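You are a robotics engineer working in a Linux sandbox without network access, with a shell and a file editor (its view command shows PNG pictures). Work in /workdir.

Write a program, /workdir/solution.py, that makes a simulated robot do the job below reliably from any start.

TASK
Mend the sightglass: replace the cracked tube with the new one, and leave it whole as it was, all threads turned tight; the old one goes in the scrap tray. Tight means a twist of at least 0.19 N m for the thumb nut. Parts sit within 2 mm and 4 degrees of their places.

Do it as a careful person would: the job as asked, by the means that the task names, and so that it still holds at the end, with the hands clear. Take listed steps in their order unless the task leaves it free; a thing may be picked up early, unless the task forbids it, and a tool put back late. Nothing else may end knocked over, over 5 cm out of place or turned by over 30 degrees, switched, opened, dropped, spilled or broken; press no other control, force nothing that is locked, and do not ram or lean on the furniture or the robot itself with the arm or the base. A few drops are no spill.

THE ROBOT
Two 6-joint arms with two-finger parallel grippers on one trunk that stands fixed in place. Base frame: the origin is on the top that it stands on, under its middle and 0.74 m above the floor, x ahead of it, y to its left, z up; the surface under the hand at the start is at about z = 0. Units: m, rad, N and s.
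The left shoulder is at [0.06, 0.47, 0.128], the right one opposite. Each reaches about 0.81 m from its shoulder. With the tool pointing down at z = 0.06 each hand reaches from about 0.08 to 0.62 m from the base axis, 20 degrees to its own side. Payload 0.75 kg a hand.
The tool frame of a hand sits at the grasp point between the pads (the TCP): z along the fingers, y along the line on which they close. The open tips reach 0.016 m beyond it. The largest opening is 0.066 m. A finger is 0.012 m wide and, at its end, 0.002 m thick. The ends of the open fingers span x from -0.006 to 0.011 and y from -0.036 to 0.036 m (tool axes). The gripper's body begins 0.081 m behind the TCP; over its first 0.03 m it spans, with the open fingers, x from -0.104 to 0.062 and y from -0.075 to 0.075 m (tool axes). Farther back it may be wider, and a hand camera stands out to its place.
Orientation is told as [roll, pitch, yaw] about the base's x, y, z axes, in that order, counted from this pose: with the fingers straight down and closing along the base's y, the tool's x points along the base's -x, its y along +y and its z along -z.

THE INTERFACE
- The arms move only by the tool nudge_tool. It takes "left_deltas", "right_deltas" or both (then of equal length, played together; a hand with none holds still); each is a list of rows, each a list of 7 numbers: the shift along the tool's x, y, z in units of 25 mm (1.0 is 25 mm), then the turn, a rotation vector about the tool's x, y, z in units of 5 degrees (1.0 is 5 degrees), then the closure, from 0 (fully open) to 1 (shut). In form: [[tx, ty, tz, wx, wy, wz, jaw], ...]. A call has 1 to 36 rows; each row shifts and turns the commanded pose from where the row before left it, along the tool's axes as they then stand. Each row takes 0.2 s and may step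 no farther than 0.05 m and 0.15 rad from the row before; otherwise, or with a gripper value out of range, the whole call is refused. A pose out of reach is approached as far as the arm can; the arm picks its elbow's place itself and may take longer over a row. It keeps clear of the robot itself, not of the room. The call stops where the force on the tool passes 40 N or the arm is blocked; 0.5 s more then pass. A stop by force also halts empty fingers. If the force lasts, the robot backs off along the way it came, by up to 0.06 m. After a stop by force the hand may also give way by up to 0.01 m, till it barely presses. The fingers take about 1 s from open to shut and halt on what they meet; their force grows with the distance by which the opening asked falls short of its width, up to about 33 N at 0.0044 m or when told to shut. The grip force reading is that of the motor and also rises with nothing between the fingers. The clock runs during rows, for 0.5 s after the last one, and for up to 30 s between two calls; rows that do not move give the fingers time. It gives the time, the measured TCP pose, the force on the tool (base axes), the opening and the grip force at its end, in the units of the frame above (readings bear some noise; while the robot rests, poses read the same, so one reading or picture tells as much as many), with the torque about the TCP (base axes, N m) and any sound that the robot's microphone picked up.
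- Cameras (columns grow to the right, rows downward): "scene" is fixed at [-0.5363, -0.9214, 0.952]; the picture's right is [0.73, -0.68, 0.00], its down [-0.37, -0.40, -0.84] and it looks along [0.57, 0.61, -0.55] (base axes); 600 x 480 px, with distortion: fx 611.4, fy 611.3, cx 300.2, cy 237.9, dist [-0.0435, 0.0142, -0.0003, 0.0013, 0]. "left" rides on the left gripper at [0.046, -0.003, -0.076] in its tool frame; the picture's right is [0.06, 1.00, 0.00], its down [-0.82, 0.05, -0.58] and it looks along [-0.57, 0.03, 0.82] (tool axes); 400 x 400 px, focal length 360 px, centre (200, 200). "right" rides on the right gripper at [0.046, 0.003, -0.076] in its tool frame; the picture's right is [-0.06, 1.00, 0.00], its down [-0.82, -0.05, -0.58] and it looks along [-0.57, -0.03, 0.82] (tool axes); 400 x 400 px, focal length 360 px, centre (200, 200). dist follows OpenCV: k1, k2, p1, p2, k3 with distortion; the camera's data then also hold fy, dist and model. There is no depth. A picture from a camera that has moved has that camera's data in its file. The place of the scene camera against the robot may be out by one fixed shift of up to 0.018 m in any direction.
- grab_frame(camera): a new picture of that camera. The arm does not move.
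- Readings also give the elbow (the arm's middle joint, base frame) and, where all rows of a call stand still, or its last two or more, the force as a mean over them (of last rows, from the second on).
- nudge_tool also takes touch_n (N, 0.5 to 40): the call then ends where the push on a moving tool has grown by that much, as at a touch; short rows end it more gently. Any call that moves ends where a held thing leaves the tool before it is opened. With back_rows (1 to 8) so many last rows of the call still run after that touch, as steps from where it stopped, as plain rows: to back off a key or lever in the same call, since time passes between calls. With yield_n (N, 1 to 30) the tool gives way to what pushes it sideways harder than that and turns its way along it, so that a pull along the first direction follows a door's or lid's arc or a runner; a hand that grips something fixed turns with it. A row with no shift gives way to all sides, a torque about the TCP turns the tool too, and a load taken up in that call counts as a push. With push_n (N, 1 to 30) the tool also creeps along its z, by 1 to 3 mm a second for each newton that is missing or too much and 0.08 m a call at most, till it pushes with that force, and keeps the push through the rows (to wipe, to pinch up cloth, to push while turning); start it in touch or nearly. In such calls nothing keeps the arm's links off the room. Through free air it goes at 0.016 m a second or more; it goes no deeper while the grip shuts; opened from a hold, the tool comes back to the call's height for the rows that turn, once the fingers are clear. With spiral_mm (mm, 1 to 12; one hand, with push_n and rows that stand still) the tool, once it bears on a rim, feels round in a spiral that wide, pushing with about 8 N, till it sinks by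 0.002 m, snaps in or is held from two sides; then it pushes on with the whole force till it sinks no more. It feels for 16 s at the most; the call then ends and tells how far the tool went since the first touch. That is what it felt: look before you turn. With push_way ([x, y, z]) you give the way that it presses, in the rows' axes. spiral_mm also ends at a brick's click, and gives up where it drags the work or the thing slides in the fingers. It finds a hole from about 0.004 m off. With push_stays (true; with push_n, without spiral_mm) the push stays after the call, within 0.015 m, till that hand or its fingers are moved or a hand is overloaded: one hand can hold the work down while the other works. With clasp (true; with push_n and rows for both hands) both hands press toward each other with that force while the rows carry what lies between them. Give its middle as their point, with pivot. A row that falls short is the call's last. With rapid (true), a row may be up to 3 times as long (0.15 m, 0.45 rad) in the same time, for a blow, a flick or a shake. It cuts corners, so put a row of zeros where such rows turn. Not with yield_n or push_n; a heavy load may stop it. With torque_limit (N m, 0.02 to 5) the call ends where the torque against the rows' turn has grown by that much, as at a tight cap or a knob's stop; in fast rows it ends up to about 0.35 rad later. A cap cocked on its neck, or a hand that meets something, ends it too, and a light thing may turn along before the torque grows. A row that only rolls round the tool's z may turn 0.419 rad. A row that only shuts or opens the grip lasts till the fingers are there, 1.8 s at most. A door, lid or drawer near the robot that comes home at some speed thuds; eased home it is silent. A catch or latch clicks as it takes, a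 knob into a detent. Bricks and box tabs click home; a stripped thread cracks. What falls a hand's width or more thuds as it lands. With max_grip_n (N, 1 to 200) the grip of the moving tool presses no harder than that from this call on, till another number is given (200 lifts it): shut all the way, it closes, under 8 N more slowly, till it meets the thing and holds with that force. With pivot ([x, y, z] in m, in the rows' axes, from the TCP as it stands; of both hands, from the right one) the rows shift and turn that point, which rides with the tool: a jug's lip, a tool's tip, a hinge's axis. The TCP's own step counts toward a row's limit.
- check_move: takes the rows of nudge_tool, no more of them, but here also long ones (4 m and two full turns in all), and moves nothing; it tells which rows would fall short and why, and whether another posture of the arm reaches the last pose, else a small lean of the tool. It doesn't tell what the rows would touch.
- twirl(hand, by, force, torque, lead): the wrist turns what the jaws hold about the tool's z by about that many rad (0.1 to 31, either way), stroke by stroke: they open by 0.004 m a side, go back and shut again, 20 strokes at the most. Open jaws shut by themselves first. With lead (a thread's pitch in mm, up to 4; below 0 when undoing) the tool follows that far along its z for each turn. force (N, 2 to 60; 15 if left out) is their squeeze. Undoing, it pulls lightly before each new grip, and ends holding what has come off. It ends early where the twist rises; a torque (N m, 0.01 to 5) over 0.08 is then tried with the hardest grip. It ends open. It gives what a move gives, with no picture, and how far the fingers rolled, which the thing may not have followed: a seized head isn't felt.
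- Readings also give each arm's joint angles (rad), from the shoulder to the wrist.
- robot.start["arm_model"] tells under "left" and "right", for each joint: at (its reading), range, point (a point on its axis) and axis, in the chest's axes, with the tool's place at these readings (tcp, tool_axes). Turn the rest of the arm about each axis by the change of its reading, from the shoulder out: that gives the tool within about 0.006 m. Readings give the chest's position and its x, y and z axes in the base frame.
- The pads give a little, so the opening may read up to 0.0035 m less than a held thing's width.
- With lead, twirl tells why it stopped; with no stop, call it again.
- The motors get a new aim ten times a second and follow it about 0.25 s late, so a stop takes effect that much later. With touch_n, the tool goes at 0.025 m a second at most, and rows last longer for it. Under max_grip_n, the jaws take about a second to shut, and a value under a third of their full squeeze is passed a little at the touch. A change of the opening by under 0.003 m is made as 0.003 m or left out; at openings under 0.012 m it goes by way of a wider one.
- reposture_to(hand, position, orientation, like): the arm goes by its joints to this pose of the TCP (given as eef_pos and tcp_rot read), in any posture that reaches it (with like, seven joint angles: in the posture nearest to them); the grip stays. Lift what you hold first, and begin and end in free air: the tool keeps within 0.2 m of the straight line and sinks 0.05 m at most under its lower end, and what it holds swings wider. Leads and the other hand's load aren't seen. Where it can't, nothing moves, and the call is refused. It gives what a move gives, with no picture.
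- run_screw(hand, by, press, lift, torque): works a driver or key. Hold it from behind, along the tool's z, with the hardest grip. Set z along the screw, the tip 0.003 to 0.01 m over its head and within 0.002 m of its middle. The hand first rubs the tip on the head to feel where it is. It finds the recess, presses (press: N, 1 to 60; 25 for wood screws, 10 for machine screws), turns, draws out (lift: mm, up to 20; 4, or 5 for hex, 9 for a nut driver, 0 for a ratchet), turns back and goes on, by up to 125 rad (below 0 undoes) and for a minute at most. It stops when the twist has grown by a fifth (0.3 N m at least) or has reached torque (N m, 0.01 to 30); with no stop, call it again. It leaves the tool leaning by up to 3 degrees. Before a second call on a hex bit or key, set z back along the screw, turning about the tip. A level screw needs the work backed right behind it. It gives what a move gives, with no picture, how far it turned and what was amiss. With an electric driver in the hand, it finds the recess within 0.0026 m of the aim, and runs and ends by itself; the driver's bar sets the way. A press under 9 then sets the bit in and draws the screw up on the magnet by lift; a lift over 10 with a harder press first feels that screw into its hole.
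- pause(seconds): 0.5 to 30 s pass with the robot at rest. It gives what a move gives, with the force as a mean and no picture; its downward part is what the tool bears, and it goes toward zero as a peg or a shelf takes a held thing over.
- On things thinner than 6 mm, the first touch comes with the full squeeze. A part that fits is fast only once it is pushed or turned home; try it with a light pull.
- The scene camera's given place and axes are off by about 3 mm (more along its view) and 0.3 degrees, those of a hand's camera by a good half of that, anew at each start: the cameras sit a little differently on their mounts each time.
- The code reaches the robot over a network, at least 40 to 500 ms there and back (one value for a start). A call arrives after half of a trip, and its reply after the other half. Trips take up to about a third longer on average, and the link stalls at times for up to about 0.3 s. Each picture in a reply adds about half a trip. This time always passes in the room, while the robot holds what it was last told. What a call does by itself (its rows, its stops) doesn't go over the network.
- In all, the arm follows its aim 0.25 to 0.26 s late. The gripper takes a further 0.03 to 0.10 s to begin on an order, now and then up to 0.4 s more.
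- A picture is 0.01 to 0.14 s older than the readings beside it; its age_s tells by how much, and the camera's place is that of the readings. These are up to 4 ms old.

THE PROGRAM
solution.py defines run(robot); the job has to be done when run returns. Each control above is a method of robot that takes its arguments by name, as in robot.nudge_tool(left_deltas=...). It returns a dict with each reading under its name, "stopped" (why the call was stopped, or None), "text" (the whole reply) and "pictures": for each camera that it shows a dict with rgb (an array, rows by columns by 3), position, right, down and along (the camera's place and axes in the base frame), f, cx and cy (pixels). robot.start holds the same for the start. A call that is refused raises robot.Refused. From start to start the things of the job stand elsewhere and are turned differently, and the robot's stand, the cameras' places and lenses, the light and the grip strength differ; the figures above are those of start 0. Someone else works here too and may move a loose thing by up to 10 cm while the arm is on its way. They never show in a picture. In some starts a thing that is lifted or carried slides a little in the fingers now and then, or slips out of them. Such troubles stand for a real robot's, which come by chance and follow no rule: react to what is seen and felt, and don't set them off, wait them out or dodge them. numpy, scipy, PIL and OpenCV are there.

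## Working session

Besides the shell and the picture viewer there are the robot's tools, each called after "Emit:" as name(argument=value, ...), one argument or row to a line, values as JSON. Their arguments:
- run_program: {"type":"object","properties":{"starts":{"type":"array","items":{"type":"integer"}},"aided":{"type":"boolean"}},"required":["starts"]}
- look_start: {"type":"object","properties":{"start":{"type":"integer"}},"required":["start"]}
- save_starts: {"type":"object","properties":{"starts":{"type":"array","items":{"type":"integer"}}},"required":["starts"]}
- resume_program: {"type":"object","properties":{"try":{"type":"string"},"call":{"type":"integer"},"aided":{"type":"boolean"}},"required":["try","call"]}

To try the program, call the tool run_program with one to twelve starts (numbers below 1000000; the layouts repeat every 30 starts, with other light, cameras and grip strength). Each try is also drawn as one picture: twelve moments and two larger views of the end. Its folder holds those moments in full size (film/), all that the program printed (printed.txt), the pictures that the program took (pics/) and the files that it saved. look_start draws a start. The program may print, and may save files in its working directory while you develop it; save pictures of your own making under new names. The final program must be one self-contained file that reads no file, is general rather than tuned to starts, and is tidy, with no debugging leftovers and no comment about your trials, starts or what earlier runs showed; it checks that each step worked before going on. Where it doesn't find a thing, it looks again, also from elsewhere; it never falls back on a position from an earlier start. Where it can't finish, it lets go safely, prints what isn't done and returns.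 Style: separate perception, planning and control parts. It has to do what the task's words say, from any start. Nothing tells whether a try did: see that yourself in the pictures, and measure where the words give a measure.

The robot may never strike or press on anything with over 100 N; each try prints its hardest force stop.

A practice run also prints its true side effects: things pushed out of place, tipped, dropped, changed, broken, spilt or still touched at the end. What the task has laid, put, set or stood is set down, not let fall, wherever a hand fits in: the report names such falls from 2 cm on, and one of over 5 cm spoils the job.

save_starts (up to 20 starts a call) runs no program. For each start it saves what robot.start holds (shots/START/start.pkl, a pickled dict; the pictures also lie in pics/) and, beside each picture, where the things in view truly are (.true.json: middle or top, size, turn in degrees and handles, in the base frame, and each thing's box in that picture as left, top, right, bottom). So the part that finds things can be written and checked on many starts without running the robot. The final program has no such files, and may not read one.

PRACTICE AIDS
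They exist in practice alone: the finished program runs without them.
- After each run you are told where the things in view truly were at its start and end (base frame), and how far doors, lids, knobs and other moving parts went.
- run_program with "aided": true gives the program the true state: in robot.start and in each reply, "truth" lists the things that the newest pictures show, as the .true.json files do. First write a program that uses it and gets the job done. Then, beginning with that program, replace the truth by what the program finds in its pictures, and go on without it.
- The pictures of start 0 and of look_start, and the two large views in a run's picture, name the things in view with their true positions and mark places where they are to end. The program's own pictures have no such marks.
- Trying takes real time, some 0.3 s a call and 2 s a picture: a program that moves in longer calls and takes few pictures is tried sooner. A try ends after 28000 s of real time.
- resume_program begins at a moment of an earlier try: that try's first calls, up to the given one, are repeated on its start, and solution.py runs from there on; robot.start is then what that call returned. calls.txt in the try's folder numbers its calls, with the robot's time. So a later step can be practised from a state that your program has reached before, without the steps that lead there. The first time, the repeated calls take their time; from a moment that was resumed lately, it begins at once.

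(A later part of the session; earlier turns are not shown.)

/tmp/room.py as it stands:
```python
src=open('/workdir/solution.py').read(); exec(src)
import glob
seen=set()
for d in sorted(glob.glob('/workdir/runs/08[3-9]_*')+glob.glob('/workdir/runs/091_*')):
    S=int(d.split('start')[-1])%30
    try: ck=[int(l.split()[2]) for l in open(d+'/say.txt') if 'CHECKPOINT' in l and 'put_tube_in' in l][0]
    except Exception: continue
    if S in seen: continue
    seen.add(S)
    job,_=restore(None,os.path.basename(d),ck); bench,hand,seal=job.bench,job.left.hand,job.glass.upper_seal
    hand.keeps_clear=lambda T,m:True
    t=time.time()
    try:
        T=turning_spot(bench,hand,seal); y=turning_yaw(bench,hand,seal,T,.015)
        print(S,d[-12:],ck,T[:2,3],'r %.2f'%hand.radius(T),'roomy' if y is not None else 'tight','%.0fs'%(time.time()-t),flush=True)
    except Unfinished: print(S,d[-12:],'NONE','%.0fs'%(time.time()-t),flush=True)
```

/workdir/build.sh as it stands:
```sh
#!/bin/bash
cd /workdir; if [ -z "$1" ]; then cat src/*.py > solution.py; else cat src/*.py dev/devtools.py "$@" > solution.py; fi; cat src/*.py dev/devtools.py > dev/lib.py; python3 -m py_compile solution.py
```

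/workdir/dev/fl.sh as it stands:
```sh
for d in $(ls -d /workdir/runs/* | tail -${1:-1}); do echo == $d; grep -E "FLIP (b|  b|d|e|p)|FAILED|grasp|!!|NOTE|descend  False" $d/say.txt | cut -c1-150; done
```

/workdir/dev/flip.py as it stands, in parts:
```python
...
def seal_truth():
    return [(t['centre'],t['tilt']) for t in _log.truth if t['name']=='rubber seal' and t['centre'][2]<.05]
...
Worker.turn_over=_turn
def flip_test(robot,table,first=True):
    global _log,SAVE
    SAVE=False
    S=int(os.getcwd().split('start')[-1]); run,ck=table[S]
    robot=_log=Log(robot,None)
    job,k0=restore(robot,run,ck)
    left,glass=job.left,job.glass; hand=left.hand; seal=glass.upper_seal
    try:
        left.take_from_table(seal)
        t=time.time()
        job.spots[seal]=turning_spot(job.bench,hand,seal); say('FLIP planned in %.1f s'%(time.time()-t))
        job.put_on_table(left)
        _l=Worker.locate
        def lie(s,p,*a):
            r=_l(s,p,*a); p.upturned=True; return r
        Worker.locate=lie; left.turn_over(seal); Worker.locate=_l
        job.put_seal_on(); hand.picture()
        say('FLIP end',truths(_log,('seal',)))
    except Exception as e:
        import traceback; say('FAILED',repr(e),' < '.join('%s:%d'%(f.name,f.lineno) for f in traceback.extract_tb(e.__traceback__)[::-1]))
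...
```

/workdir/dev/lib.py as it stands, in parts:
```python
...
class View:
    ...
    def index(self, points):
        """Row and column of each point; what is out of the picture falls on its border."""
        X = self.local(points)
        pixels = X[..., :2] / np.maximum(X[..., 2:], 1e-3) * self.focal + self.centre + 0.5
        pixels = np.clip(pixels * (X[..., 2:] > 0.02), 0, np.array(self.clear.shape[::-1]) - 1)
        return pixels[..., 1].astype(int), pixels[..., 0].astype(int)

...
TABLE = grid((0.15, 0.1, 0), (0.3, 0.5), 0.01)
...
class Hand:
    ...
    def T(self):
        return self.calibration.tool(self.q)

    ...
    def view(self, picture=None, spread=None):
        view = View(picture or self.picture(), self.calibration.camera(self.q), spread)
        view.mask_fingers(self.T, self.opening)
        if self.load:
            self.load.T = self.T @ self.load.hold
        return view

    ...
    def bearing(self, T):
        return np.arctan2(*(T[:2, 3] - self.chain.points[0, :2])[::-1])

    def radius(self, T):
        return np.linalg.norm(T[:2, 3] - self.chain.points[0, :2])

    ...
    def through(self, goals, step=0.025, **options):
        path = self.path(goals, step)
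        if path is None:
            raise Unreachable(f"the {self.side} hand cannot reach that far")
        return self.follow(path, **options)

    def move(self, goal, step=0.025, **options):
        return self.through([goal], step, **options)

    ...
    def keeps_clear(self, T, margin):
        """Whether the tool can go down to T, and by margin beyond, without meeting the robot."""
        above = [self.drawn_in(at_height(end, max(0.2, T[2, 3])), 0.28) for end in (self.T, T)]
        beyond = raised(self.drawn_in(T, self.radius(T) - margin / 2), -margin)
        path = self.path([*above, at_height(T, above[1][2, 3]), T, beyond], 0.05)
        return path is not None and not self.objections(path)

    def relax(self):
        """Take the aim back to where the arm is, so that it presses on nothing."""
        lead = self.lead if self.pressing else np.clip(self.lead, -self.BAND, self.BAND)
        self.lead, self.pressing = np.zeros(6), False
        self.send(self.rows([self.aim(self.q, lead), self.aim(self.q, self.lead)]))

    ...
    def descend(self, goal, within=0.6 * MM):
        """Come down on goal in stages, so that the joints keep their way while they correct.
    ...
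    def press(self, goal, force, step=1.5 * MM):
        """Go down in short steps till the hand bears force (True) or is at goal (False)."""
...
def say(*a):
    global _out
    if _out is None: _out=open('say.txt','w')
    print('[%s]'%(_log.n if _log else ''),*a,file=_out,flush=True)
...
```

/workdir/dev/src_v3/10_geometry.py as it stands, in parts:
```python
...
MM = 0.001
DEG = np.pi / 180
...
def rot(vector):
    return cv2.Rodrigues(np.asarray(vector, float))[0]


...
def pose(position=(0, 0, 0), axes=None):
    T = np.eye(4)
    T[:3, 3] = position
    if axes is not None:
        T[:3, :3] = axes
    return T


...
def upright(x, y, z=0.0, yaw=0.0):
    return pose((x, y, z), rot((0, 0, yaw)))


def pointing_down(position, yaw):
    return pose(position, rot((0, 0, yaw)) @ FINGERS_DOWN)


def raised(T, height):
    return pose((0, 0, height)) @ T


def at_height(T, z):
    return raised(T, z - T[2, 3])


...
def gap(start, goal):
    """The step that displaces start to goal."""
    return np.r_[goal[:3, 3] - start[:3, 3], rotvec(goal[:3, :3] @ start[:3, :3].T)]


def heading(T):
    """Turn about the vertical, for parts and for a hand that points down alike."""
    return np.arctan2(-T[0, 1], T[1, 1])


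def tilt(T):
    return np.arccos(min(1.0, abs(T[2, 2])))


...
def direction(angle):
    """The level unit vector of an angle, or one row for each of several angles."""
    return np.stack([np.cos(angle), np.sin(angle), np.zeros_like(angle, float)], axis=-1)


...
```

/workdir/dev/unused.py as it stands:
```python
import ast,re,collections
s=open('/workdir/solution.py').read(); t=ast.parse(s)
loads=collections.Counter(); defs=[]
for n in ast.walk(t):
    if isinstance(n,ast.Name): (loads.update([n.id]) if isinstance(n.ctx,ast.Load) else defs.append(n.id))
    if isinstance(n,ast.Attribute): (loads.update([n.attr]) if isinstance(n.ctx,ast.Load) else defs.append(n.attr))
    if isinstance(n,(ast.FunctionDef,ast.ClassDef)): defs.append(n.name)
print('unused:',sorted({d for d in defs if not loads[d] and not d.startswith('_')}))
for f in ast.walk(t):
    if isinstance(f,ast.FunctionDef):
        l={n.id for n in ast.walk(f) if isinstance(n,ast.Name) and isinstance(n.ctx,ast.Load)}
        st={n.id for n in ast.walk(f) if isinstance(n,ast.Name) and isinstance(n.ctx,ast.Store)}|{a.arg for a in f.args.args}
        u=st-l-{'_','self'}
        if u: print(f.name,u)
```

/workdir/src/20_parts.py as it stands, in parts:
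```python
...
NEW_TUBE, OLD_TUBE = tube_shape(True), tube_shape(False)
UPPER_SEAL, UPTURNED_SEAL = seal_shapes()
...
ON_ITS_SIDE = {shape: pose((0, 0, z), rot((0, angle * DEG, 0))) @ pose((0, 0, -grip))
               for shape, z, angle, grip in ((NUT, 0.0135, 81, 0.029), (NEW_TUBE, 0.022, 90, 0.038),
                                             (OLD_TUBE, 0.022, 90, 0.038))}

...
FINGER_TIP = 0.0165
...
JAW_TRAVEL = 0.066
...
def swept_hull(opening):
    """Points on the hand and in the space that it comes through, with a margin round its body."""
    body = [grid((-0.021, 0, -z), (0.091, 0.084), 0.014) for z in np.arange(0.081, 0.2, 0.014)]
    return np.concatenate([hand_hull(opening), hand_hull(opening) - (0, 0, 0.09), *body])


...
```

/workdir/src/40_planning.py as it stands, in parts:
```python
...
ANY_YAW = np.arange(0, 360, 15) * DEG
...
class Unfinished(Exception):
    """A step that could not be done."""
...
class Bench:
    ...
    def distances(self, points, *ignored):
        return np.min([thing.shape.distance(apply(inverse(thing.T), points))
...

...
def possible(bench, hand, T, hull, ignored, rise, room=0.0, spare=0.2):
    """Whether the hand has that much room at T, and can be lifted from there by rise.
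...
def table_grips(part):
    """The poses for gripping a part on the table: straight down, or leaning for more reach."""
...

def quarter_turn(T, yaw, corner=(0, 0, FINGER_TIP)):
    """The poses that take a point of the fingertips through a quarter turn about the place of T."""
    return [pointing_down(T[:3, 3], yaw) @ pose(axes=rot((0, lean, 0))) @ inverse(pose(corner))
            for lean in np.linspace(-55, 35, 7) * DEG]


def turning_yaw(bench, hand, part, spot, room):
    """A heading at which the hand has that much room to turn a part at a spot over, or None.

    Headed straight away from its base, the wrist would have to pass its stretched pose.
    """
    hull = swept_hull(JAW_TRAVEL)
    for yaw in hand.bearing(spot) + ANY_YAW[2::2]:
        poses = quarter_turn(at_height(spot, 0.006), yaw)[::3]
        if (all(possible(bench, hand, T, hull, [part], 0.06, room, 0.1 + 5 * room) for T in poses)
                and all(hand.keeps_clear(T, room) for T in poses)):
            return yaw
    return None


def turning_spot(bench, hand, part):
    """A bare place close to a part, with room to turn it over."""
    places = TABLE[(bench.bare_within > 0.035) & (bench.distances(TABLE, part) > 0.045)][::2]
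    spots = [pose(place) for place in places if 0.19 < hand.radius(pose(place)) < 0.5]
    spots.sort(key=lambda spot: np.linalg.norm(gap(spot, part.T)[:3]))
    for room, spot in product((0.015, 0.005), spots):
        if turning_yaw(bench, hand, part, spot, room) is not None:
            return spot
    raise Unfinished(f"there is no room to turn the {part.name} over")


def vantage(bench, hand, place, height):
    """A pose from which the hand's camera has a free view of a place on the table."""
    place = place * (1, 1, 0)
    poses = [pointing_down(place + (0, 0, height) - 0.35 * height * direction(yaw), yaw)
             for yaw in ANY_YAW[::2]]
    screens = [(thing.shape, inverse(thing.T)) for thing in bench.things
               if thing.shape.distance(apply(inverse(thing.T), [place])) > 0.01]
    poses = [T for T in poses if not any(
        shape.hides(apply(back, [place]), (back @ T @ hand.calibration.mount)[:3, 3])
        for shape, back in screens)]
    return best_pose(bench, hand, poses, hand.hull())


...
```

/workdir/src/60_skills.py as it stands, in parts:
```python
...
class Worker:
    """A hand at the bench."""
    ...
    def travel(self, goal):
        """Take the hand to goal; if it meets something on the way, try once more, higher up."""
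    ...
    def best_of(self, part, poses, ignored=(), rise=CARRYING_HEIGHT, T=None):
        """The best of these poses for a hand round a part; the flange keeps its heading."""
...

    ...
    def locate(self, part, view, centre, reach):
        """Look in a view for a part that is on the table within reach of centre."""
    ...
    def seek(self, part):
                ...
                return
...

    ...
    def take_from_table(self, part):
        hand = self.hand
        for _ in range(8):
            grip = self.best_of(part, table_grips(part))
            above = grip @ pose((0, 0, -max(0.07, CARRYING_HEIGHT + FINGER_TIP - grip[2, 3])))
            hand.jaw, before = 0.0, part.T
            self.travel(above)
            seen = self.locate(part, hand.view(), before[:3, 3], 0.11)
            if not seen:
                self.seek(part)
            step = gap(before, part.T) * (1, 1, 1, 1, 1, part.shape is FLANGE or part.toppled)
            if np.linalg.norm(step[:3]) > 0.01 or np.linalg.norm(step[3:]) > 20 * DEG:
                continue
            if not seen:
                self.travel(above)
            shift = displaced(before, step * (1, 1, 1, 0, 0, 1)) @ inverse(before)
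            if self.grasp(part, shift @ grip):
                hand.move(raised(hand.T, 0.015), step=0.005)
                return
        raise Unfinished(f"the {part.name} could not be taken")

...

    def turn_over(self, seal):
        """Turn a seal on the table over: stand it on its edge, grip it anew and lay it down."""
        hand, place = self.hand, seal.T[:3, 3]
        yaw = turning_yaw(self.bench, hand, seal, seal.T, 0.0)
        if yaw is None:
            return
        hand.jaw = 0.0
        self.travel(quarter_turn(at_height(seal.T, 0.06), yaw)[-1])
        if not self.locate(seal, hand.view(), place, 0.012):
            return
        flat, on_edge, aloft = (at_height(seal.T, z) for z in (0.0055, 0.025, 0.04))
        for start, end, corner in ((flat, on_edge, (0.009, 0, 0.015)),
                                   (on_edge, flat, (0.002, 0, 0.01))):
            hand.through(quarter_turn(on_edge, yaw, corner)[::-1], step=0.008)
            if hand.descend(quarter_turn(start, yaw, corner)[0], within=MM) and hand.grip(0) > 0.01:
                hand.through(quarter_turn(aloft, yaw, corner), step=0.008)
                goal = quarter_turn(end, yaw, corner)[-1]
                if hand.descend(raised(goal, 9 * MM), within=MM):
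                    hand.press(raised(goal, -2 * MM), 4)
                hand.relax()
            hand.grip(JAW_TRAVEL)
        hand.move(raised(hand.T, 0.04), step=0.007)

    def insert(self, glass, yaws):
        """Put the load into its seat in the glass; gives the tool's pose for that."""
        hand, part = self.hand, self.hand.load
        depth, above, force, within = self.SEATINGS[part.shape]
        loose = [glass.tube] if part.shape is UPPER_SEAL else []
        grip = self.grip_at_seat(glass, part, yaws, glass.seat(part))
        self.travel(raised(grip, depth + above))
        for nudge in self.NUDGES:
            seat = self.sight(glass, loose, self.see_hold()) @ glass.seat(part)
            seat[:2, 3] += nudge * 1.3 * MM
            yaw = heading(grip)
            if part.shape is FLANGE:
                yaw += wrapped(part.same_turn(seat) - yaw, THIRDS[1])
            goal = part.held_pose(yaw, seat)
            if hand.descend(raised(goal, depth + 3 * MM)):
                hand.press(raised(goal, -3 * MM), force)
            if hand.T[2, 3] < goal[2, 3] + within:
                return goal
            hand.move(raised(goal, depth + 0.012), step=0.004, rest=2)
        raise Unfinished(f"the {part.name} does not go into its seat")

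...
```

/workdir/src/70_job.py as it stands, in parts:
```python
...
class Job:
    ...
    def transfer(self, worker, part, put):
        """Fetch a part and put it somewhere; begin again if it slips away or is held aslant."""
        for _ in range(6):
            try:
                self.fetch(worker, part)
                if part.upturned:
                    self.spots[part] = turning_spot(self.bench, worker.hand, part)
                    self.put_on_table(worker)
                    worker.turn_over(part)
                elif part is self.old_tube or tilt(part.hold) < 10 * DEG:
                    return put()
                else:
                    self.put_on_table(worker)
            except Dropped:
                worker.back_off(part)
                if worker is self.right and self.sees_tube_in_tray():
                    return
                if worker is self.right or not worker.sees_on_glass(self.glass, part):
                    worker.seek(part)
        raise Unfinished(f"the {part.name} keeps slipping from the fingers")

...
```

```bash
cd /workdir && dev/fl.sh 1 | cut -c1-120; ./build.sh; awk 'length>100' solution.py; python3 dev/unused.py; md5sum solution.py; tail -5 solution.py
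```

```text
== /workdir/runs/114_start340
[466] grasp ['upper seal'] True t736 p [-66.41 160.75  22.47] yaw0  w7.0 Fz4 Tz-0.04 TRUE [-0.065, 0.141] foot 0.0 tilt 
[467] FAILED Unfinished('there is no room to turn the upper seal over') turning_spot:1075 < flip_test:2483
unused: []
494eee1b241929cce74bc2b70c59065a  solution.py
        print("The sight glass is mended and the cracked tube is in the scrap tray.")
    except (Unfinished, robot.Refused) as reason:
        print(f"Stopped: {reason}.")
        print("Not done:", ", ".join(step.__name__.replace("_", " ") for step in steps))
        job.let_go()
```

```bash
cd /workdir && python3 - <<'EOF'
def sub(path, old, new):
    s = open(path).read()
    assert s.count(old) == 1, (path, old, s.count(old))
    open(path, "w").write(s.replace(old, new))
sub("src/40_planning.py", "ANY_YAW[2::2]:", "ANY_YAW[2:-1]:")
sub("src/40_planning.py", "part) > 0.045)][::2]", "part) > 0.045)]")
sub("src/40_planning.py", '''    for room, spot in product((0.015, 0.005), spots):
''', '''    for room, spot in [*product([0.015], spots[::3]), *product([0.003], spots)]:
''')
EOF
./build.sh dev/trace.py dev/flip.py; cp solution.py /tmp/dev_sol.py; ./build.sh
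sed -i "s#/workdir/solution.py#/tmp/dev_sol.py#; s#    if S in seen: continue#    if S in seen or S%2!=int(sys.argv[1]): continue#" /tmp/room.py
(timeout 550 python3 /tmp/room.py 0 > /tmp/a.txt 2>&1 &); timeout 550 python3 /tmp/room.py 1 > /tmp/b.txt 2>&1; sleep 45; cat /tmp/a.txt /tmp/b.txt
```

```text
10 086_start340 388 [-0.06  0.16] r 0.33 tight 5s
12 086_start342 353 [-0.11  0.2 ] r 0.32 tight 3s
14 086_start344 358 [0.25 0.42] r 0.20 roomy 2s
16 086_start346 410 [-0.1   0.15] r 0.36 roomy 3s
18 086_start348 350 [-0.12  0.32] r 0.23 tight 2s
20 086_start350 372 [-0.08  0.3 ] r 0.22 tight 5s
0 091_start300 361 [0.24 0.38] r 0.20 roomy 1s
28 091_start328 392 [0.27 0.35] r 0.24 tight 7s
9 086_start339 354 [-0.11  0.2 ] r 0.32 tight 4s
11 086_start341 353 [0.21 0.26] r 0.26 tight 6s
13 086_start343 378 [-0.08  0.3 ] r 0.22 tight 4s
15 086_start345 373 [0.   0.28] r 0.20 tight 7s
17 086_start347 348 [-0.08  0.3 ] r 0.22 tight 4s
19 086_start349 355 [-0.08  0.3 ] r 0.22 tight 5s
29 091_start209 360 [-0.07  0.3 ] r 0.21 tight 8s
25 091_start325 395 [0.28 0.39] r 0.23 roomy 0s
```

```bash
cd /workdir && cp /tmp/dev_sol.py solution.py
```

```text
(no output)
```

Emit:
resume_program(
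  try="091_start340",
  call=451,
  aided=true,
)

```text
start 340: the program ran to its end; ended at 1017 s after 232 calls; force stops 0; side effects: none; picture: runs/115_start340/film.png
truly, at the start (base frame, m): rubber seal middle [0.17, 0.06, 0.063], turned -90.0 degrees; new tube middle [0.166, 0.231, 0.038], turned 153.0 degrees; top flange middle [0.17, 0.06, 0.152], turned -90.0 degrees; thumb nut middle [0.214, 0.06, 0.164], turned -90.0 degrees; thumb nut middle [0.148, 0.098, 0.164], turned -90.0 degrees; thumb nut middle [0.148, 0.022, 0.164], turned -90.0 degrees; cracked tube middle [0.17, 0.06, 0.099], turned -90.0 degrees; scrap tray top [0.083, -0.248, 0.004], turned -77.0 degrees; leaflet middle [0.398, 0.253, 0.133], turned -95.0 degrees; scrap tray middle [0.083, -0.248, 0.02], turned -77.0 degrees
truly, at the end (base frame, m): rubber seal middle [0.17, 0.06, 0.063], turned -92.0 degrees; new tube middle [0.17, 0.059, 0.099], turned 167.0 degrees; rubber seal middle [0.17, 0.059, 0.134], turned -95.0 degrees; top flange middle [0.035, 0.23, 0.017], turned -89.0 degrees; thumb nut middle [0.225, 0.3, 0.018], turned 22.0 degrees; thumb nut middle [-0.065, 0.291, 0.018], turned -63.0 degrees; thumb nut middle [-0.115, 0.231, 0.018], turned -46.0 degrees; cracked tube middle [0.084, -0.059, 0.038], turned -119.0 degrees; scrap tray top [0.083, -0.248, 0.004], turned -77.0 degrees; leaflet middle [0.398, 0.253, 0.133], turned -95.0 degrees; can bell middle [-0.1, 0.04, 0.015], turned -77.0 degrees; scrap tray middle [0.083, -0.248, 0.02], turned -77.0 degrees
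```

Emit:
resume_program(
  try="091_start209",
  call=360,
  aided=true,
)

```text
start 209: the program ran to its end; ended at 1007 s after 204 calls; force stops 0; side effects: none; picture: runs/116_start209/film.png
truly, at the start (base frame, m): new tube middle [0.21, 0.479, 0.038], turned -43.0 degrees; top flange middle [0.17, 0.11, 0.152], turned -90.0 degrees; thumb nut middle [0.214, 0.11, 0.164], turned -90.0 degrees; thumb nut middle [0.148, 0.148, 0.164], turned -90.0 degrees; thumb nut middle [0.148, 0.072, 0.164], turned -90.0 degrees; cracked tube middle [0.17, 0.11, 0.099], turned -90.0 degrees; scrap tray top [0.158, -0.096, 0.004], turned -116.0 degrees; leaflet middle [0.445, 0.289, 0.133], turned -74.0 degrees
truly, at the end (base frame, m): rubber seal middle [0.17, 0.11, 0.064], turned -91.0 degrees; new tube middle [0.17, 0.109, 0.099], turned -59.0 degrees; top flange middle [0.178, 0.287, 0.017], turned -89.0 degrees; thumb nut middle [-0.008, 0.185, 0.018], turned -31.0 degrees; thumb nut middle [-0.045, 0.237, 0.018], turned -36.0 degrees; thumb nut middle [-0.097, 0.205, 0.018], turned -31.0 degrees; cracked tube middle [0.304, -0.002, 0.038], turned -76.0 degrees; scrap tray top [0.158, -0.096, 0.004], turned -116.0 degrees; leaflet middle [0.445, 0.289, 0.133], turned -74.0 degrees
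```

```bash
cd /workdir && dev/fl.sh 2 | cut -c1-120; ./build.sh; awk 'length>100' solution.py; python3 dev/unused.py; md5sum solution.py
```

```text
== /workdir/runs/115_start340
[463] grasp ['upper seal'] True t733 p [-66.11 161.36  23.59] yaw0  w6.8 Fz1 Tz-0.01 TRUE [-0.065, 0.142] foot 0.0 tilt 
[467] FLIP planned in 7.0 s
[485] FLIP begins [-58.48 159.47   0.  ] r 0.33 []
[514] FLIP   before opening [([-0.052, 0.161, 0.025], 90)] F-0
[537] FLIP   before opening [([-0.053, 0.162, 0.006], 1)] F4
[541] FLIP done [([-0.053, 0.162, 0.006], 0)]
[551] grasp ['upper seal'] True t847 p [-54.29 181.75  21.34] yaw-0  w2.0 Fz2 Tz0.05 TRUE [-0.053, 0.16] foot 0.0 tilt 1
[581] FLIP begins [-60.28 158.22   0.  ] r 0.33 []
[614] FLIP   before opening [([-0.055, 0.16, 0.024], 90)] F-2
[637] FLIP   before opening [([-0.055, 0.159, 0.007], 180)] F-3
[641] FLIP done [([-0.055, 0.159, 0.006], 180)]
[655] grasp ['upper seal'] True t982 p [-55.79 178.44  23.35] yaw0  w6.8 Fz0 Tz-0.01 TRUE [-0.054, 0.159] foot 0.0 tilt 
[683] FLIP end rubber seal [0.17, 0.06, 0.063] y-92.0 t0; rubber seal [0.17, 0.059, 0.134] y-95.0 t180
== /workdir/runs/116_start209
[372] grasp ['upper seal'] True t690 p [ 54.54 271.99  23.2 ] yaw-0  w7.0 Fz-0 Tz0.04 TRUE [0.052, 0.257] foot 0.0 tilt 
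[376] FLIP planned in 12.0 s
[398] FLIP begins [-69.4  300.16   0.  ] r 0.21 []
[424] FLIP   before opening [([-0.067, 0.305, 0.024], 89)] F-2
[431] FLIP   before opening [([-0.049, 0.31, 0.025], 85)] F2
[435] FLIP done [([-0.05, 0.312, 0.024], 90)]
[564] FAILED Unfinished('the upper seal is not to be found') seek:1642 < _seek:2405 < take_from_table:1694 < fetch:2078 
unused: []
a7a73d36a8074240cdb703753980a248  solution.py
```

```bash
cd /workdir && cp -r src dev/src_v4a && grep -n "ON_ITS_SIDE" src/*.py && grep -n "^def heading" -A6 src/10_geometry.py && python3 - <<'EOF'
def sub(path, old, new):
    s = open(path).read()
    assert s.count(old) == 1, (path, old, s.count(old))
    open(path, "w").write(s.replace(old, new))
def between(path, a, b, new):
    s = open(path).read()
    i, j = s.index(a), s.index(b)
    open(path, "w").write(s[:i] + new + s[j:])
sub("src/20_parts.py", '''(OLD_TUBE, 0.022, 90, 0.038))}''', '''(OLD_TUBE, 0.022, 90, 0.038),
                                             (UPPER_SEAL, 0.025, 90, 0.0055))}''')
between("src/40_planning.py", "def quarter_turn(", "def turning_yaw(", '''def quarter_turn(T, yaw):
    """The poses that take a corner of the fingertips through a quarter turn about a place."""
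    return [pointing_down(T[:3, 3], yaw) @ pose(axes=rot((0, lean, 0))) @ pose((-0.009, 0, -0.015))
            for lean in np.linspace(-55, 35, 7) * DEG]


''')
between("src/40_planning.py", "def turning_yaw(", "def vantage(", '''def turning_yaw(bench, hand, part, spot, room):
    """A heading at which the hand has that much room to stand a seal on its edge, or None.

    Headed straight away from its base, the wrist would have to pass its stretched pose.
    """
    hull = swept_hull(JAW_TRAVEL)
    for yaw in hand.bearing(spot) + ANY_YAW[2:-1]:
        poses = (quarter_turn(at_height(spot, 0.0055), yaw)[:1]
                 + quarter_turn(at_height(spot, 0.025), yaw)[3::3])
        if (all(possible(bench, hand, T, hull, [part], 0.06, room, 0.1 + 5 * room) for T in poses)
                and all(hand.keeps_clear(T, room) for T in poses)):
            return yaw
    return None


def turning_spot(bench, hand, part):
    """A bare place close to a seal, with room to stand it on its edge and tip it over."""
    places = TABLE[(bench.bare_within > 0.04) & (bench.distances(TABLE, part) > 0.045)]
    spots = [pose(place) for place in places if 0.19 < hand.radius(pose(place)) < 0.5]
    spots.sort(key=lambda spot: np.linalg.norm(gap(spot, part.T)[:3]))
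    for room, spot in [*product([0.018], spots[::3]), *product([0.007], spots)]:
        if turning_yaw(bench, hand, part, spot, room) is not None:
            return spot
    raise Unfinished(f"there is no room to turn the {part.name} over")


''')
between("src/60_skills.py", "    def turn_over(", "    def insert(self", '''    def stand_on_edge(self, seal):
        """Grip an upturned seal on the table across, and stand it on its edge."""
        hand, place = self.hand, seal.T[:3, 3]
        yaw = turning_yaw(self.bench, hand, seal, seal.T, 0.0)
        if yaw is None:
            return
        hand.jaw = 0.0
        self.travel(quarter_turn(at_height(seal.T, 0.06), yaw)[-1])
        if self.locate(seal, hand.view(), place, 0.012):
            flat, on_edge, aloft = (quarter_turn(at_height(seal.T, z), yaw)
                                    for z in (0.005, 0.024, 0.04))
            hand.through(aloft[::-1], step=0.008)
            if hand.descend(flat[0], within=MM) and hand.grip(0) > 0.01:
                hand.through(aloft, step=0.008)
                if hand.descend(raised(on_edge[-1], 8 * MM), within=MM):
                    hand.press(on_edge[-1], 4)
                hand.relax()
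                seal.T = upright(*seal.T[:2, 3], 0, yaw + np.pi) @ ON_ITS_SIDE[UPPER_SEAL]
            hand.grip(JAW_TRAVEL)
            hand.move(raised(hand.T, 0.05), step=0.007)
        self.seek(seal)

    def tip_over(self, seal):
        """Push a seal that stands on its edge over with the fingertips, so that its lip is up."""
        hand, foot, way = self.hand, seal.T[:3, 3] * (1, 1, 0), -direction(heading(seal.T))
        behind = foot - 0.03 * way + (0, 0, 0.04 + FINGER_TIP)
        start = self.best_of(seal, [pointing_down(behind, yaw) for yaw in ANY_YAW])
        hand.grip(0)
        self.travel(raised(start, 0.05))
        if hand.descend(start, within=2 * MM):
            hand.move(pose(0.038 * way) @ start, step=0.003, rest=2)
        hand.move(raised(hand.T, 0.04), step=0.007)
        seal.T = pose(foot + 0.025 * way)

''')
sub("src/60_skills.py", '''        for _ in range(8):
            grip = self.best_of(part, table_grips(part))
''', '''        for _ in range(8):
            if part.shape is UPPER_SEAL and part.toppled:
                self.tip_over(part)
            grip = self.best_of(part, table_grips(part))
''')
sub("src/70_job.py", "worker.turn_over(part)", "worker.stand_on_edge(part)")
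s=open("dev/flip.py").read().replace("turn_over","stand_on_edge")
s=s.replace("""        _l=Worker.locate
        def lie(s,p,*a):
            r=_l(s,p,*a); p.upturned=True; return r
        Worker.locate=lie; left.stand_on_edge(seal); Worker.locate=_l
""","        left.stand_on_edge(seal)\n")
s=s.replace("def flip_test(","""_ti=Worker.tip_over
def _tip(self,p):
    say('FLIP before tipping',p.T[:3,3]*1e3,'tilt %.0f head %.0f'%(tilt(p.T)/DEG,heading(p.T)/DEG),seal_truth()); _ti(self,p)
Worker.tip_over=_tip
def flip_test(""")
open("dev/flip.py","w").write(s)
EOF
awk 'length>100' src/*.py; ./build.sh dev/trace.py dev/flip.py
```

```text
src/20_parts.py:87:ON_ITS_SIDE = {shape: pose((0, 0, z), rot((0, angle * DEG, 0))) @ pose((0, 0, -grip))
src/20_parts.py:160:            side = ON_ITS_SIDE[self.shape]
src/20_parts.py:177:        side = ON_ITS_SIDE[self.shape]
src/35_finding.py:101:    rest, turns = (ON_ITS_SIDE[shape], yaws(0, 360, 10)) if toppled else (np.eye(4), [np.eye(3)])
src/40_planning.py:134:    rests = [spot @ upright(0, 0, 0, yaw) @ ON_ITS_SIDE[part.shape] for yaw in ANY_YAW]
src/60_skills.py:124:        if part.shape in ON_ITS_SIDE and not surest(found, 0.6):
81:def heading(T):
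82-    """Turn about the vertical, for parts and for a hand that points down alike."""
83-    return np.arctan2(-T[0, 1], T[1, 1])
84-
85-
86-def tilt(T):
87-    return np.arccos(min(1.0, abs(T[2, 2])))
```

Emit:
resume_program(
  try="091_start209",
  call=360,
  aided=true,
)

```text
start 209: the program ran to its end; ended at 820 s after 100 calls; force stops 0; side effects: none; picture: runs/117_start209/film.png
truly, at the start (base frame, m): new tube middle [0.21, 0.479, 0.038], turned -43.0 degrees; top flange middle [0.17, 0.11, 0.152], turned -90.0 degrees; thumb nut middle [0.214, 0.11, 0.164], turned -90.0 degrees; thumb nut middle [0.148, 0.148, 0.164], turned -90.0 degrees; thumb nut middle [0.148, 0.072, 0.164], turned -90.0 degrees; cracked tube middle [0.17, 0.11, 0.099], turned -90.0 degrees; scrap tray top [0.158, -0.096, 0.004], turned -116.0 degrees; leaflet middle [0.445, 0.289, 0.133], turned -74.0 degrees
truly, at the end (base frame, m): rubber seal middle [0.17, 0.11, 0.063], turned -91.0 degrees; new tube middle [0.17, 0.11, 0.099], turned -60.0 degrees; rubber seal middle [0.171, 0.11, 0.134], turned -91.0 degrees; top flange middle [0.178, 0.287, 0.017], turned -89.0 degrees; thumb nut middle [-0.008, 0.185, 0.018], turned -31.0 degrees; thumb nut middle [-0.038, 0.255, 0.018], turned -37.0 degrees; thumb nut middle [-0.097, 0.205, 0.018], turned -31.0 degrees; cracked tube middle [0.304, -0.002, 0.038], turned -76.0 degrees; scrap tray top [0.158, -0.096, 0.004], turned -116.0 degrees; scrap tray middle [0.158, -0.096, 0.02], turned -116.0 degrees; can bell middle [-0.1, 0.09, 0.015], turned -77.0 degrees; leaflet middle [0.445, 0.289, 0.133], turned -74.0 degrees
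```

Emit:
resume_program(
  try="091_start300",
  call=361,
  aided=true,
)

```text
start 300: the program ran to its end; ended at 1055 s after 273 calls; force stops 0; side effects: none; picture: runs/118_start300/film.png
truly, at the start (base frame, m): new tube middle [0.271, 0.253, 0.038], turned 127.0 degrees; top flange middle [0.22, 0.11, 0.152], turned -90.0 degrees; thumb nut middle [0.264, 0.11, 0.164], turned -90.0 degrees; thumb nut middle [0.198, 0.148, 0.164], turned -90.0 degrees; thumb nut middle [0.198, 0.072, 0.164], turned -90.0 degrees; cracked tube middle [0.22, 0.11, 0.099], turned -90.0 degrees; scrap tray top [0.143, -0.185, 0.004], turned -78.0 degrees; leaflet middle [0.513, 0.299, 0.133], turned -92.0 degrees
truly, at the end (base frame, m): rubber seal middle [0.22, 0.11, 0.064], turned -89.0 degrees; new tube middle [0.22, 0.11, 0.099], turned 130.0 degrees; rubber seal middle [0.265, 0.406, 0.024], turned -34.0 degrees; top flange middle [0.057, 0.242, 0.017], turned -105.0 degrees; thumb nut middle [-0.052, 0.281, 0.018], turned -77.0 degrees; thumb nut middle [-0.052, 0.193, 0.018], turned -38.0 degrees; cracked tube middle [0.128, -0.058, 0.038], turned -120.0 degrees; scrap tray top [0.143, -0.185, 0.004], turned -78.0 degrees; leaflet middle [0.513, 0.299, 0.133], turned -92.0 degrees; can bell middle [-0.05, 0.09, 0.015], turned -77.0 degrees
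```

```bash
cd /workdir && dev/fl.sh 2 | cut -c1-130
```

```text
== /workdir/runs/117_start209
[372] grasp ['upper seal'] True t690 p [ 54.09 272.93  22.67] yaw0  w6.9 Fz2 Tz0.05 TRUE [0.051, 0.258] foot 0.0 tilt 180
[376] FLIP planned in 13.4 s
[396] FLIP begins [-81.07 299.04   0.  ] r 0.22 []
[404]   !!  ["left hand out of reach, approached as far as the arm can: row 1 (row 1: the arm would meet the robot's body; short b
[404] descend  False t742 p [-85.46 299.36  55.03] yaw-41 miss [-0.17 -4.05 34.05  1.18 -2.18 -1.74] w66.0 Fz20 Tz0.25 
[405] FLIP   before opening [([-0.079, 0.303, 0.006], 180)] F20
[413] FLIP done [([-0.079, 0.303, 0.006], 180)]
[423] grasp ['upper seal'] True t768 p [-63.61 311.45  22.5 ] yaw-45  w6.9 Fz5 Tz0.02 TRUE [-0.079, 0.303] foot 0.0 tilt 180
[460] FLIP end rubber seal [0.17, 0.11, 0.063] y-91.0 t0; rubber seal [0.171, 0.11, 0.134] y-91.0 t180
== /workdir/runs/118_start300
[372] grasp ['upper seal'] True t684 p [241.7  371.17  23.05] yaw30  w6.8 Fz0 Tz0.02 TRUE [0.255, 0.353] foot 0.0 tilt 180
[379] FLIP planned in 3.6 s
[398] FLIP begins [261.05 400.09   0.  ] r 0.21 []
[423] FLIP   before opening [([0.266, 0.402, 0.024], 89)] F3
[431] FLIP done [([0.266, 0.402, 0.024], 90)]
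[431] FLIP before tipping [263.27 406.16  24.67] tilt 90 head -112 [([0.266, 0.402, 0.024], 90)]
[454] grasp ['upper seal'] True t805 p [259.87 446.82  21.86] yaw45  w1.9 Fz0 Tz-0.03 TRUE [0.279, 0.429] foot 0.0 tilt 0
[478] FLIP begins [269.92 428.57   0.  ] r 0.21 []
[486]   !!  ["left hand out of reach, approached as far as the arm can: row 1 (row 1: the arm would meet the robot's body; short b
[486] descend  False t846 p [265.38 424.91  51.76] yaw49 miss [ 0.88  1.29 30.78  0.45 -0.23  0.34] w66.1 Fz5 Tz0.16 
[487] FLIP   before opening [([0.275, 0.429, 0.006], 0)] F5
[495] FLIP done [([0.275, 0.429, 0.006], 0)]
[509] grasp ['upper seal'] True t878 p [257.44 445.79  22.7 ] yaw45  w1.5 Fz0 Tz0.00 TRUE [0.277, 0.428] foot 0.0 tilt 0
[533] FLIP begins [271.85 430.     0.  ] r 0.22 []
[557] FLIP   before opening [([0.278, 0.43, 0.025], 91)] F2
[564] NOTE seek upper seal [273.6  435.62  25.  ] [256.73 396.36  -0.09]
[565] FLIP done [([0.262, 0.396, 0.006], 0)]
[580] grasp ['upper seal'] True t979 p [243.36 414.2   20.74] yaw45  w1.9 Fz5 Tz-0.04 TRUE [0.263, 0.397] foot 0.0 tilt 0
[602] FLIP begins [261.47 399.82   0.  ] r 0.21 []
[626] FLIP   before opening [([0.267, 0.404, 0.027], 91)] F-2
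[633] NOTE seek upper seal [264.05 405.48  25.  ] [171.12 469.96  25.05]
[634] FLIP done [([0.265, 0.406, 0.024], 90)]
[634] FLIP before tipping [171.12 469.96  25.05] tilt 90 head 179 [([0.265, 0.406, 0.024], 90)]
[634] FAILED Unreachable('the left hand has no room to get there') best_pose:1021 < best_of:1538 < tip_over:1831 < _tip:2490 < tak
```

```bash
cd /workdir && python3 - <<'EOF'
def sub(path, old, new):
    s = open(path).read()
    assert s.count(old) == 1, (path, old, s.count(old))
    open(path, "w").write(s.replace(old, new))
def between(path, a, b, new):
    s = open(path).read()
    i, j = s.index(a), s.index(b)
    open(path, "w").write(s[:i] + new + s[j:])
sub("src/20_parts.py", '''(OLD_TUBE, 0.022, 90, 0.038),
                                             (UPPER_SEAL, 0.025, 90, 0.0055))}''', '''(OLD_TUBE, 0.022, 90, 0.038))}''')
sub("src/40_planning.py", "hand.keeps_clear(T, room) for", "hand.keeps_clear(T, 0.015 + room) for")
sub("src/40_planning.py", "if 0.19 < hand.radius", "if 0.21 < hand.radius")
between("src/60_skills.py", "    def stand_on_edge(", "    def insert(self", '''    def turn_over(self, seal):
        """Stand an upturned seal on its edge, and push it on over with the fingertips."""
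        hand, yaw = self.hand, turning_yaw(self.bench, self.hand, seal, seal.T, 0.0)
        if yaw is None:
            return
        hand.jaw = 0.0
        self.travel(quarter_turn(at_height(seal.T, 0.06), yaw)[-1])
        if not self.locate(seal, hand.view(), seal.T[:3, 3], 0.012):
            return
        flat, on_edge, aloft = (quarter_turn(at_height(seal.T, z), yaw)
                                for z in (0.005, 0.024, 0.045))
        hand.through(aloft[::-1], step=0.008)
        if hand.descend(flat[0], within=MM) and hand.grip(0) > 0.01:
            hand.through(aloft, step=0.008)
            if hand.descend(raised(on_edge[-1], 8 * MM), within=MM):
                hand.press(on_edge[-1], 4)
            hand.relax()
            hand.grip(JAW_TRAVEL)
            behind, beyond = (pointing_down(seal.T[:3, 3] + way * direction(yaw), yaw)
                              for way in (-0.027, 0.015))
            hand.through([aloft[-1], at_height(behind, 0.065), at_height(behind, 0.05)], step=0.006)
            hand.grip(0.024)
            hand.move(at_height(beyond, 0.05), step=0.003, rest=2)
            seal.T = pose(0.025 * direction(yaw)) @ seal.T
        hand.grip(JAW_TRAVEL)
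        hand.move(raised(hand.T, 0.04), step=0.007)

''')
sub("src/60_skills.py", '''            if part.shape is UPPER_SEAL and part.toppled:
                self.tip_over(part)
''', '')
sub("src/70_job.py", "worker.stand_on_edge(part)", "worker.turn_over(part)")
s=open("dev/flip.py").read().replace("stand_on_edge","turn_over")
i,j=s.index("_ti=Worker.tip_over"),s.index("def flip_test(")
open("dev/flip.py","w").write(s[:i]+s[j:])
EOF
awk 'length>100' src/*.py; ./build.sh dev/trace.py dev/flip.py
```

```text
(no output)
```

Emit:
resume_program(
  try="091_start209",
  call=360,
  aided=true,
)

```text
start 209: the program ran to its end; ended at 985 s after 205 calls; force stops 0; side effects: none; picture: runs/119_start209/film.png
truly, at the start (base frame, m): new tube middle [0.21, 0.479, 0.038], turned -43.0 degrees; top flange middle [0.17, 0.11, 0.152], turned -90.0 degrees; thumb nut middle [0.214, 0.11, 0.164], turned -90.0 degrees; thumb nut middle [0.148, 0.148, 0.164], turned -90.0 degrees; thumb nut middle [0.148, 0.072, 0.164], turned -90.0 degrees; cracked tube middle [0.17, 0.11, 0.099], turned -90.0 degrees; scrap tray top [0.158, -0.096, 0.004], turned -116.0 degrees; leaflet middle [0.445, 0.289, 0.133], turned -74.0 degrees
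truly, at the end (base frame, m): rubber seal middle [0.17, 0.11, 0.063], turned -91.0 degrees; new tube middle [0.17, 0.109, 0.099], turned -59.0 degrees; rubber seal middle [0.17, 0.109, 0.134], turned -38.0 degrees; top flange middle [0.178, 0.287, 0.017], turned -89.0 degrees; thumb nut middle [-0.008, 0.185, 0.018], turned -31.0 degrees; thumb nut middle [-0.038, 0.255, 0.018], turned -37.0 degrees; thumb nut middle [-0.097, 0.205, 0.018], turned -31.0 degrees; cracked tube middle [0.304, -0.002, 0.038], turned -76.0 degrees; scrap tray top [0.158, -0.096, 0.004], turned -116.0 degrees; scrap tray middle [0.158, -0.096, 0.02], turned -116.0 degrees; can bell middle [-0.1, 0.09, 0.015], turned -77.0 degrees; leaflet middle [0.445, 0.289, 0.133], turned -74.0 degrees
```

Emit:
resume_program(
  try="091_start300",
  call=361,
  aided=true,
)

```text
start 300: the program ran to its end; ended at 940 s after 184 calls; force stops 0; side effects: none; picture: runs/120_start300/film.png
truly, at the start (base frame, m): new tube middle [0.271, 0.253, 0.038], turned 127.0 degrees; top flange middle [0.22, 0.11, 0.152], turned -90.0 degrees; thumb nut middle [0.264, 0.11, 0.164], turned -90.0 degrees; thumb nut middle [0.198, 0.148, 0.164], turned -90.0 degrees; thumb nut middle [0.198, 0.072, 0.164], turned -90.0 degrees; cracked tube middle [0.22, 0.11, 0.099], turned -90.0 degrees; scrap tray top [0.143, -0.185, 0.004], turned -78.0 degrees; leaflet middle [0.513, 0.299, 0.133], turned -92.0 degrees
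truly, at the end (base frame, m): rubber seal middle [0.22, 0.11, 0.063], turned -89.0 degrees; new tube middle [0.22, 0.11, 0.099], turned 130.0 degrees; rubber seal middle [0.22, 0.111, 0.134], turned -171.0 degrees; top flange middle [0.057, 0.242, 0.017], turned -105.0 degrees; thumb nut middle [0.346, 0.321, 0.018], turned 36.0 degrees; thumb nut middle [-0.052, 0.281, 0.018], turned -77.0 degrees; thumb nut middle [-0.052, 0.193, 0.018], turned -38.0 degrees; cracked tube middle [0.128, -0.058, 0.038], turned -120.0 degrees; scrap tray top [0.143, -0.185, 0.004], turned -78.0 degrees; can bell middle [-0.05, 0.09, 0.015], turned -77.0 degrees; leaflet middle [0.513, 0.299, 0.133], turned -92.0 degrees; scrap tray middle [0.143, -0.185, 0.02], turned -78.0 degrees
```

Emit:
resume_program(
  try="091_start325",
  call=395,
  aided=true,
)

```text
start 325: the program ran to its end; ended at 951 s after 175 calls; force stops 0; side effects: none; picture: runs/121_start325/film.png
truly, at the start (base frame, m): rubber seal middle [0.22, 0.11, 0.063], turned -90.0 degrees; new tube middle [0.292, 0.306, 0.038], turned 10.0 degrees; top flange middle [0.22, 0.11, 0.152], turned -90.0 degrees; thumb nut middle [0.264, 0.11, 0.164], turned -90.0 degrees; thumb nut middle [0.198, 0.148, 0.164], turned -90.0 degrees; thumb nut middle [0.198, 0.072, 0.164], turned -90.0 degrees; cracked tube middle [0.22, 0.11, 0.099], turned -90.0 degrees; scrap tray top [0.213, -0.079, 0.004], turned -85.0 degrees; leaflet middle [0.503, 0.311, 0.133], turned -85.0 degrees
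truly, at the end (base frame, m): rubber seal middle [0.22, 0.111, 0.063], turned -88.0 degrees; new tube middle [0.22, 0.111, 0.099], turned -17.0 degrees; rubber seal middle [0.22, 0.11, 0.134], turned -136.0 degrees; top flange middle [0.046, 0.234, 0.017], turned -77.0 degrees; thumb nut middle [0.179, 0.272, 0.018], turned -70.0 degrees; thumb nut middle [-0.061, 0.277, 0.018], turned -80.0 degrees; thumb nut middle [-0.067, 0.186, 0.018], turned -44.0 degrees; cracked tube middle [0.091, -0.067, 0.038], turned -106.0 degrees; scrap tray top [0.213, -0.079, 0.004], turned -85.0 degrees; scrap tray middle [0.213, -0.079, 0.02], turned -85.0 degrees; can bell middle [-0.05, 0.09, 0.015], turned -77.0 degrees; leaflet middle [0.503, 0.311, 0.133], turned -85.0 degrees
```

```bash
cd /workdir && dev/fl.sh 3 | cut -c1-130; ./build.sh
```

```text
== /workdir/runs/119_start209
[375] grasp ['upper seal'] True t696 p [ 54.   272.75  22.07] yaw-0  w6.9 Fz6 Tz0.01 TRUE [0.051, 0.258] foot 0.0 tilt 179
[379] FLIP planned in 9.8 s
[398] FLIP begins [-80.3  299.77  -0.  ] r 0.22 []
[424] FLIP   before opening [([-0.077, 0.303, 0.026], 89)] F1
[431] FLIP   before opening [([-0.047, 0.293, 0.006], 0)] F-1
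[435] FLIP done [([-0.047, 0.293, 0.006], 0)]
[445] grasp ['upper seal'] True t806 p [-26.8  284.83  21.06] yaw-90  w1.6 Fz7 Tz0.05 TRUE [-0.049, 0.294] foot 0.0 tilt 0
[453]   hold upper seal [ 1.75 -1.47  6.55  0.02 -0.24  0.  ] NOTE slid
[477] FLIP begins [-80.7  298.86   0.  ] r 0.22 []
[505] FLIP   before opening [([-0.079, 0.301, 0.025], 91)] F-2
[512] FLIP   before opening [([-0.049, 0.295, 0.006], 180)] F-2
[516] FLIP done [([-0.049, 0.295, 0.006], 180)]
[526] grasp ['upper seal'] True t929 p [-28.25 286.95  22.18] yaw-90  w6.5 Fz7 Tz0.00 TRUE [-0.048, 0.295] foot 0.0 tilt 180
[565] FLIP end rubber seal [0.17, 0.11, 0.063] y-91.0 t0; rubber seal [0.17, 0.109, 0.134] y-38.0 t180
== /workdir/runs/120_start300
[371] grasp ['upper seal'] True t683 p [243.   372.57  21.08] yaw30  w6.8 Fz9 Tz0.06 TRUE [0.256, 0.354] foot 0.0 tilt 179
[375] FLIP planned in 3.5 s
[395] FLIP begins [270.57 419.63   0.  ] r 0.22 []
[420] FLIP   before opening [([0.276, 0.422, 0.026], 89)] F1
[427] FLIP   before opening [([0.288, 0.446, 0.006], 0)] F-2
[431] FLIP done [([0.288, 0.446, 0.006], 0)]
[446] grasp ['upper seal'] True t796 p [264.2  459.02  22.16] yaw60  w2.3 Fz1 Tz-0.05 TRUE [0.288, 0.445] foot 0.0 tilt 0
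[454]   hold upper seal [ 1.15 -1.51  6.62  0.02 -1.41  0.  ] NOTE slid
[476] FLIP begins [281.96 449.91   0.  ] r 0.22 []
[499] FLIP   before opening [([0.289, 0.452, 0.027], 90)] F3
[506] FLIP   before opening [([0.31, 0.476, 0.006], 180)] F-2
[510] FLIP done [([0.31, 0.476, 0.006], 180)]
[521] grasp ['upper seal'] True t904 p [288.48 488.94  22.55] yaw60  w6.5 Fz0 Tz-0.02 TRUE [0.31, 0.476] foot 0.0 tilt 180
[545] FLIP end rubber seal [0.22, 0.11, 0.063] y-89.0 t0; rubber seal [0.22, 0.111, 0.134] y-171.0 t180
== /workdir/runs/121_start325
[405] grasp ['upper seal'] True t721 p [263.68 421.51  21.61] yaw60  w5.8 Fz3 Tz-0.04 TRUE [0.282, 0.402] foot 0.0 tilt 179
[409] FLIP planned in 2.1 s
[429] FLIP begins [270.34 450.09   0.  ] r 0.21 []
[446] descend  False t778 p [277.41 463.02  41.63] yaw70 miss [ 0.62  0.28  2.51 -0.4  -0.18  0.29] w21.6 Fz18 Tz-0.23 
[448] FLIP   before opening [([0.274, 0.448, 0.024], 90)] F12
[455] FLIP   before opening [([0.286, 0.476, 0.006], 0)] F-0
[459] FLIP done [([0.286, 0.476, 0.006], 0)]
[474] grasp ['upper seal'] True t818 p [263.19 487.48  21.61] yaw75  w2.2 Fz1 Tz0.00 TRUE [0.287, 0.473] foot 0.0 tilt 0
[482]   hold upper seal [ 0.47 -1.4  -1.49  0.53 -9.05 -0.02] NOTE slid
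[495] FLIP begins [279.57 478.78   0.  ] r 0.22 []
[513] descend  False t871 p [287.24 494.9   44.66] yaw77 miss [ 1.9   2.12  5.54 -0.06 -0.42 -0.1 ] w21.2 Fz19 Tz-0.26 
[515] FLIP   before opening [([0.286, 0.478, 0.024], 90)] F10
[522] FLIP   before opening [([0.293, 0.507, 0.006], 180)] F-1
[526] FLIP done [([0.293, 0.507, 0.006], 180)]
[544] grasp ['upper seal'] True t913 p [269.65 520.11  22.35] yaw75  w5.8 Fz10 Tz-0.05 TRUE [0.292, 0.507] foot 0.0 tilt 179
[570] FLIP end rubber seal [0.22, 0.111, 0.063] y-88.0 t0; rubber seal [0.22, 0.11, 0.134] y-136.0 t180
```

```bash
cd /workdir && ./build.sh && awk 'length>100' solution.py; python3 dev/unused.py; grep -c -i -E "truth|open\(|pickle|debug|TODO" solution.py; wc -l solution.py; md5sum solution.py; rm -rf dev/src_v4; cp -r src dev/src_v4; cp solution.py dev/solution_v4.py; tail -14 solution.py
```

```text
unused: []
0
2250 solution.py
310bb226614b9bf5645c369a9c28898e  solution.py


def run(robot):
    job = Job(robot)
    steps = job.steps()
    try:
        while steps:
            steps[0]()
            steps.pop(0)
        print("The sight glass is mended and the cracked tube is in the scrap tray.")
    except (Unfinished, robot.Refused) as reason:
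        print(f"Stopped: {reason}.")
        print("Not done:", ", ".join(step.__name__.replace("_", " ") for step in steps))
        job.let_go()
```

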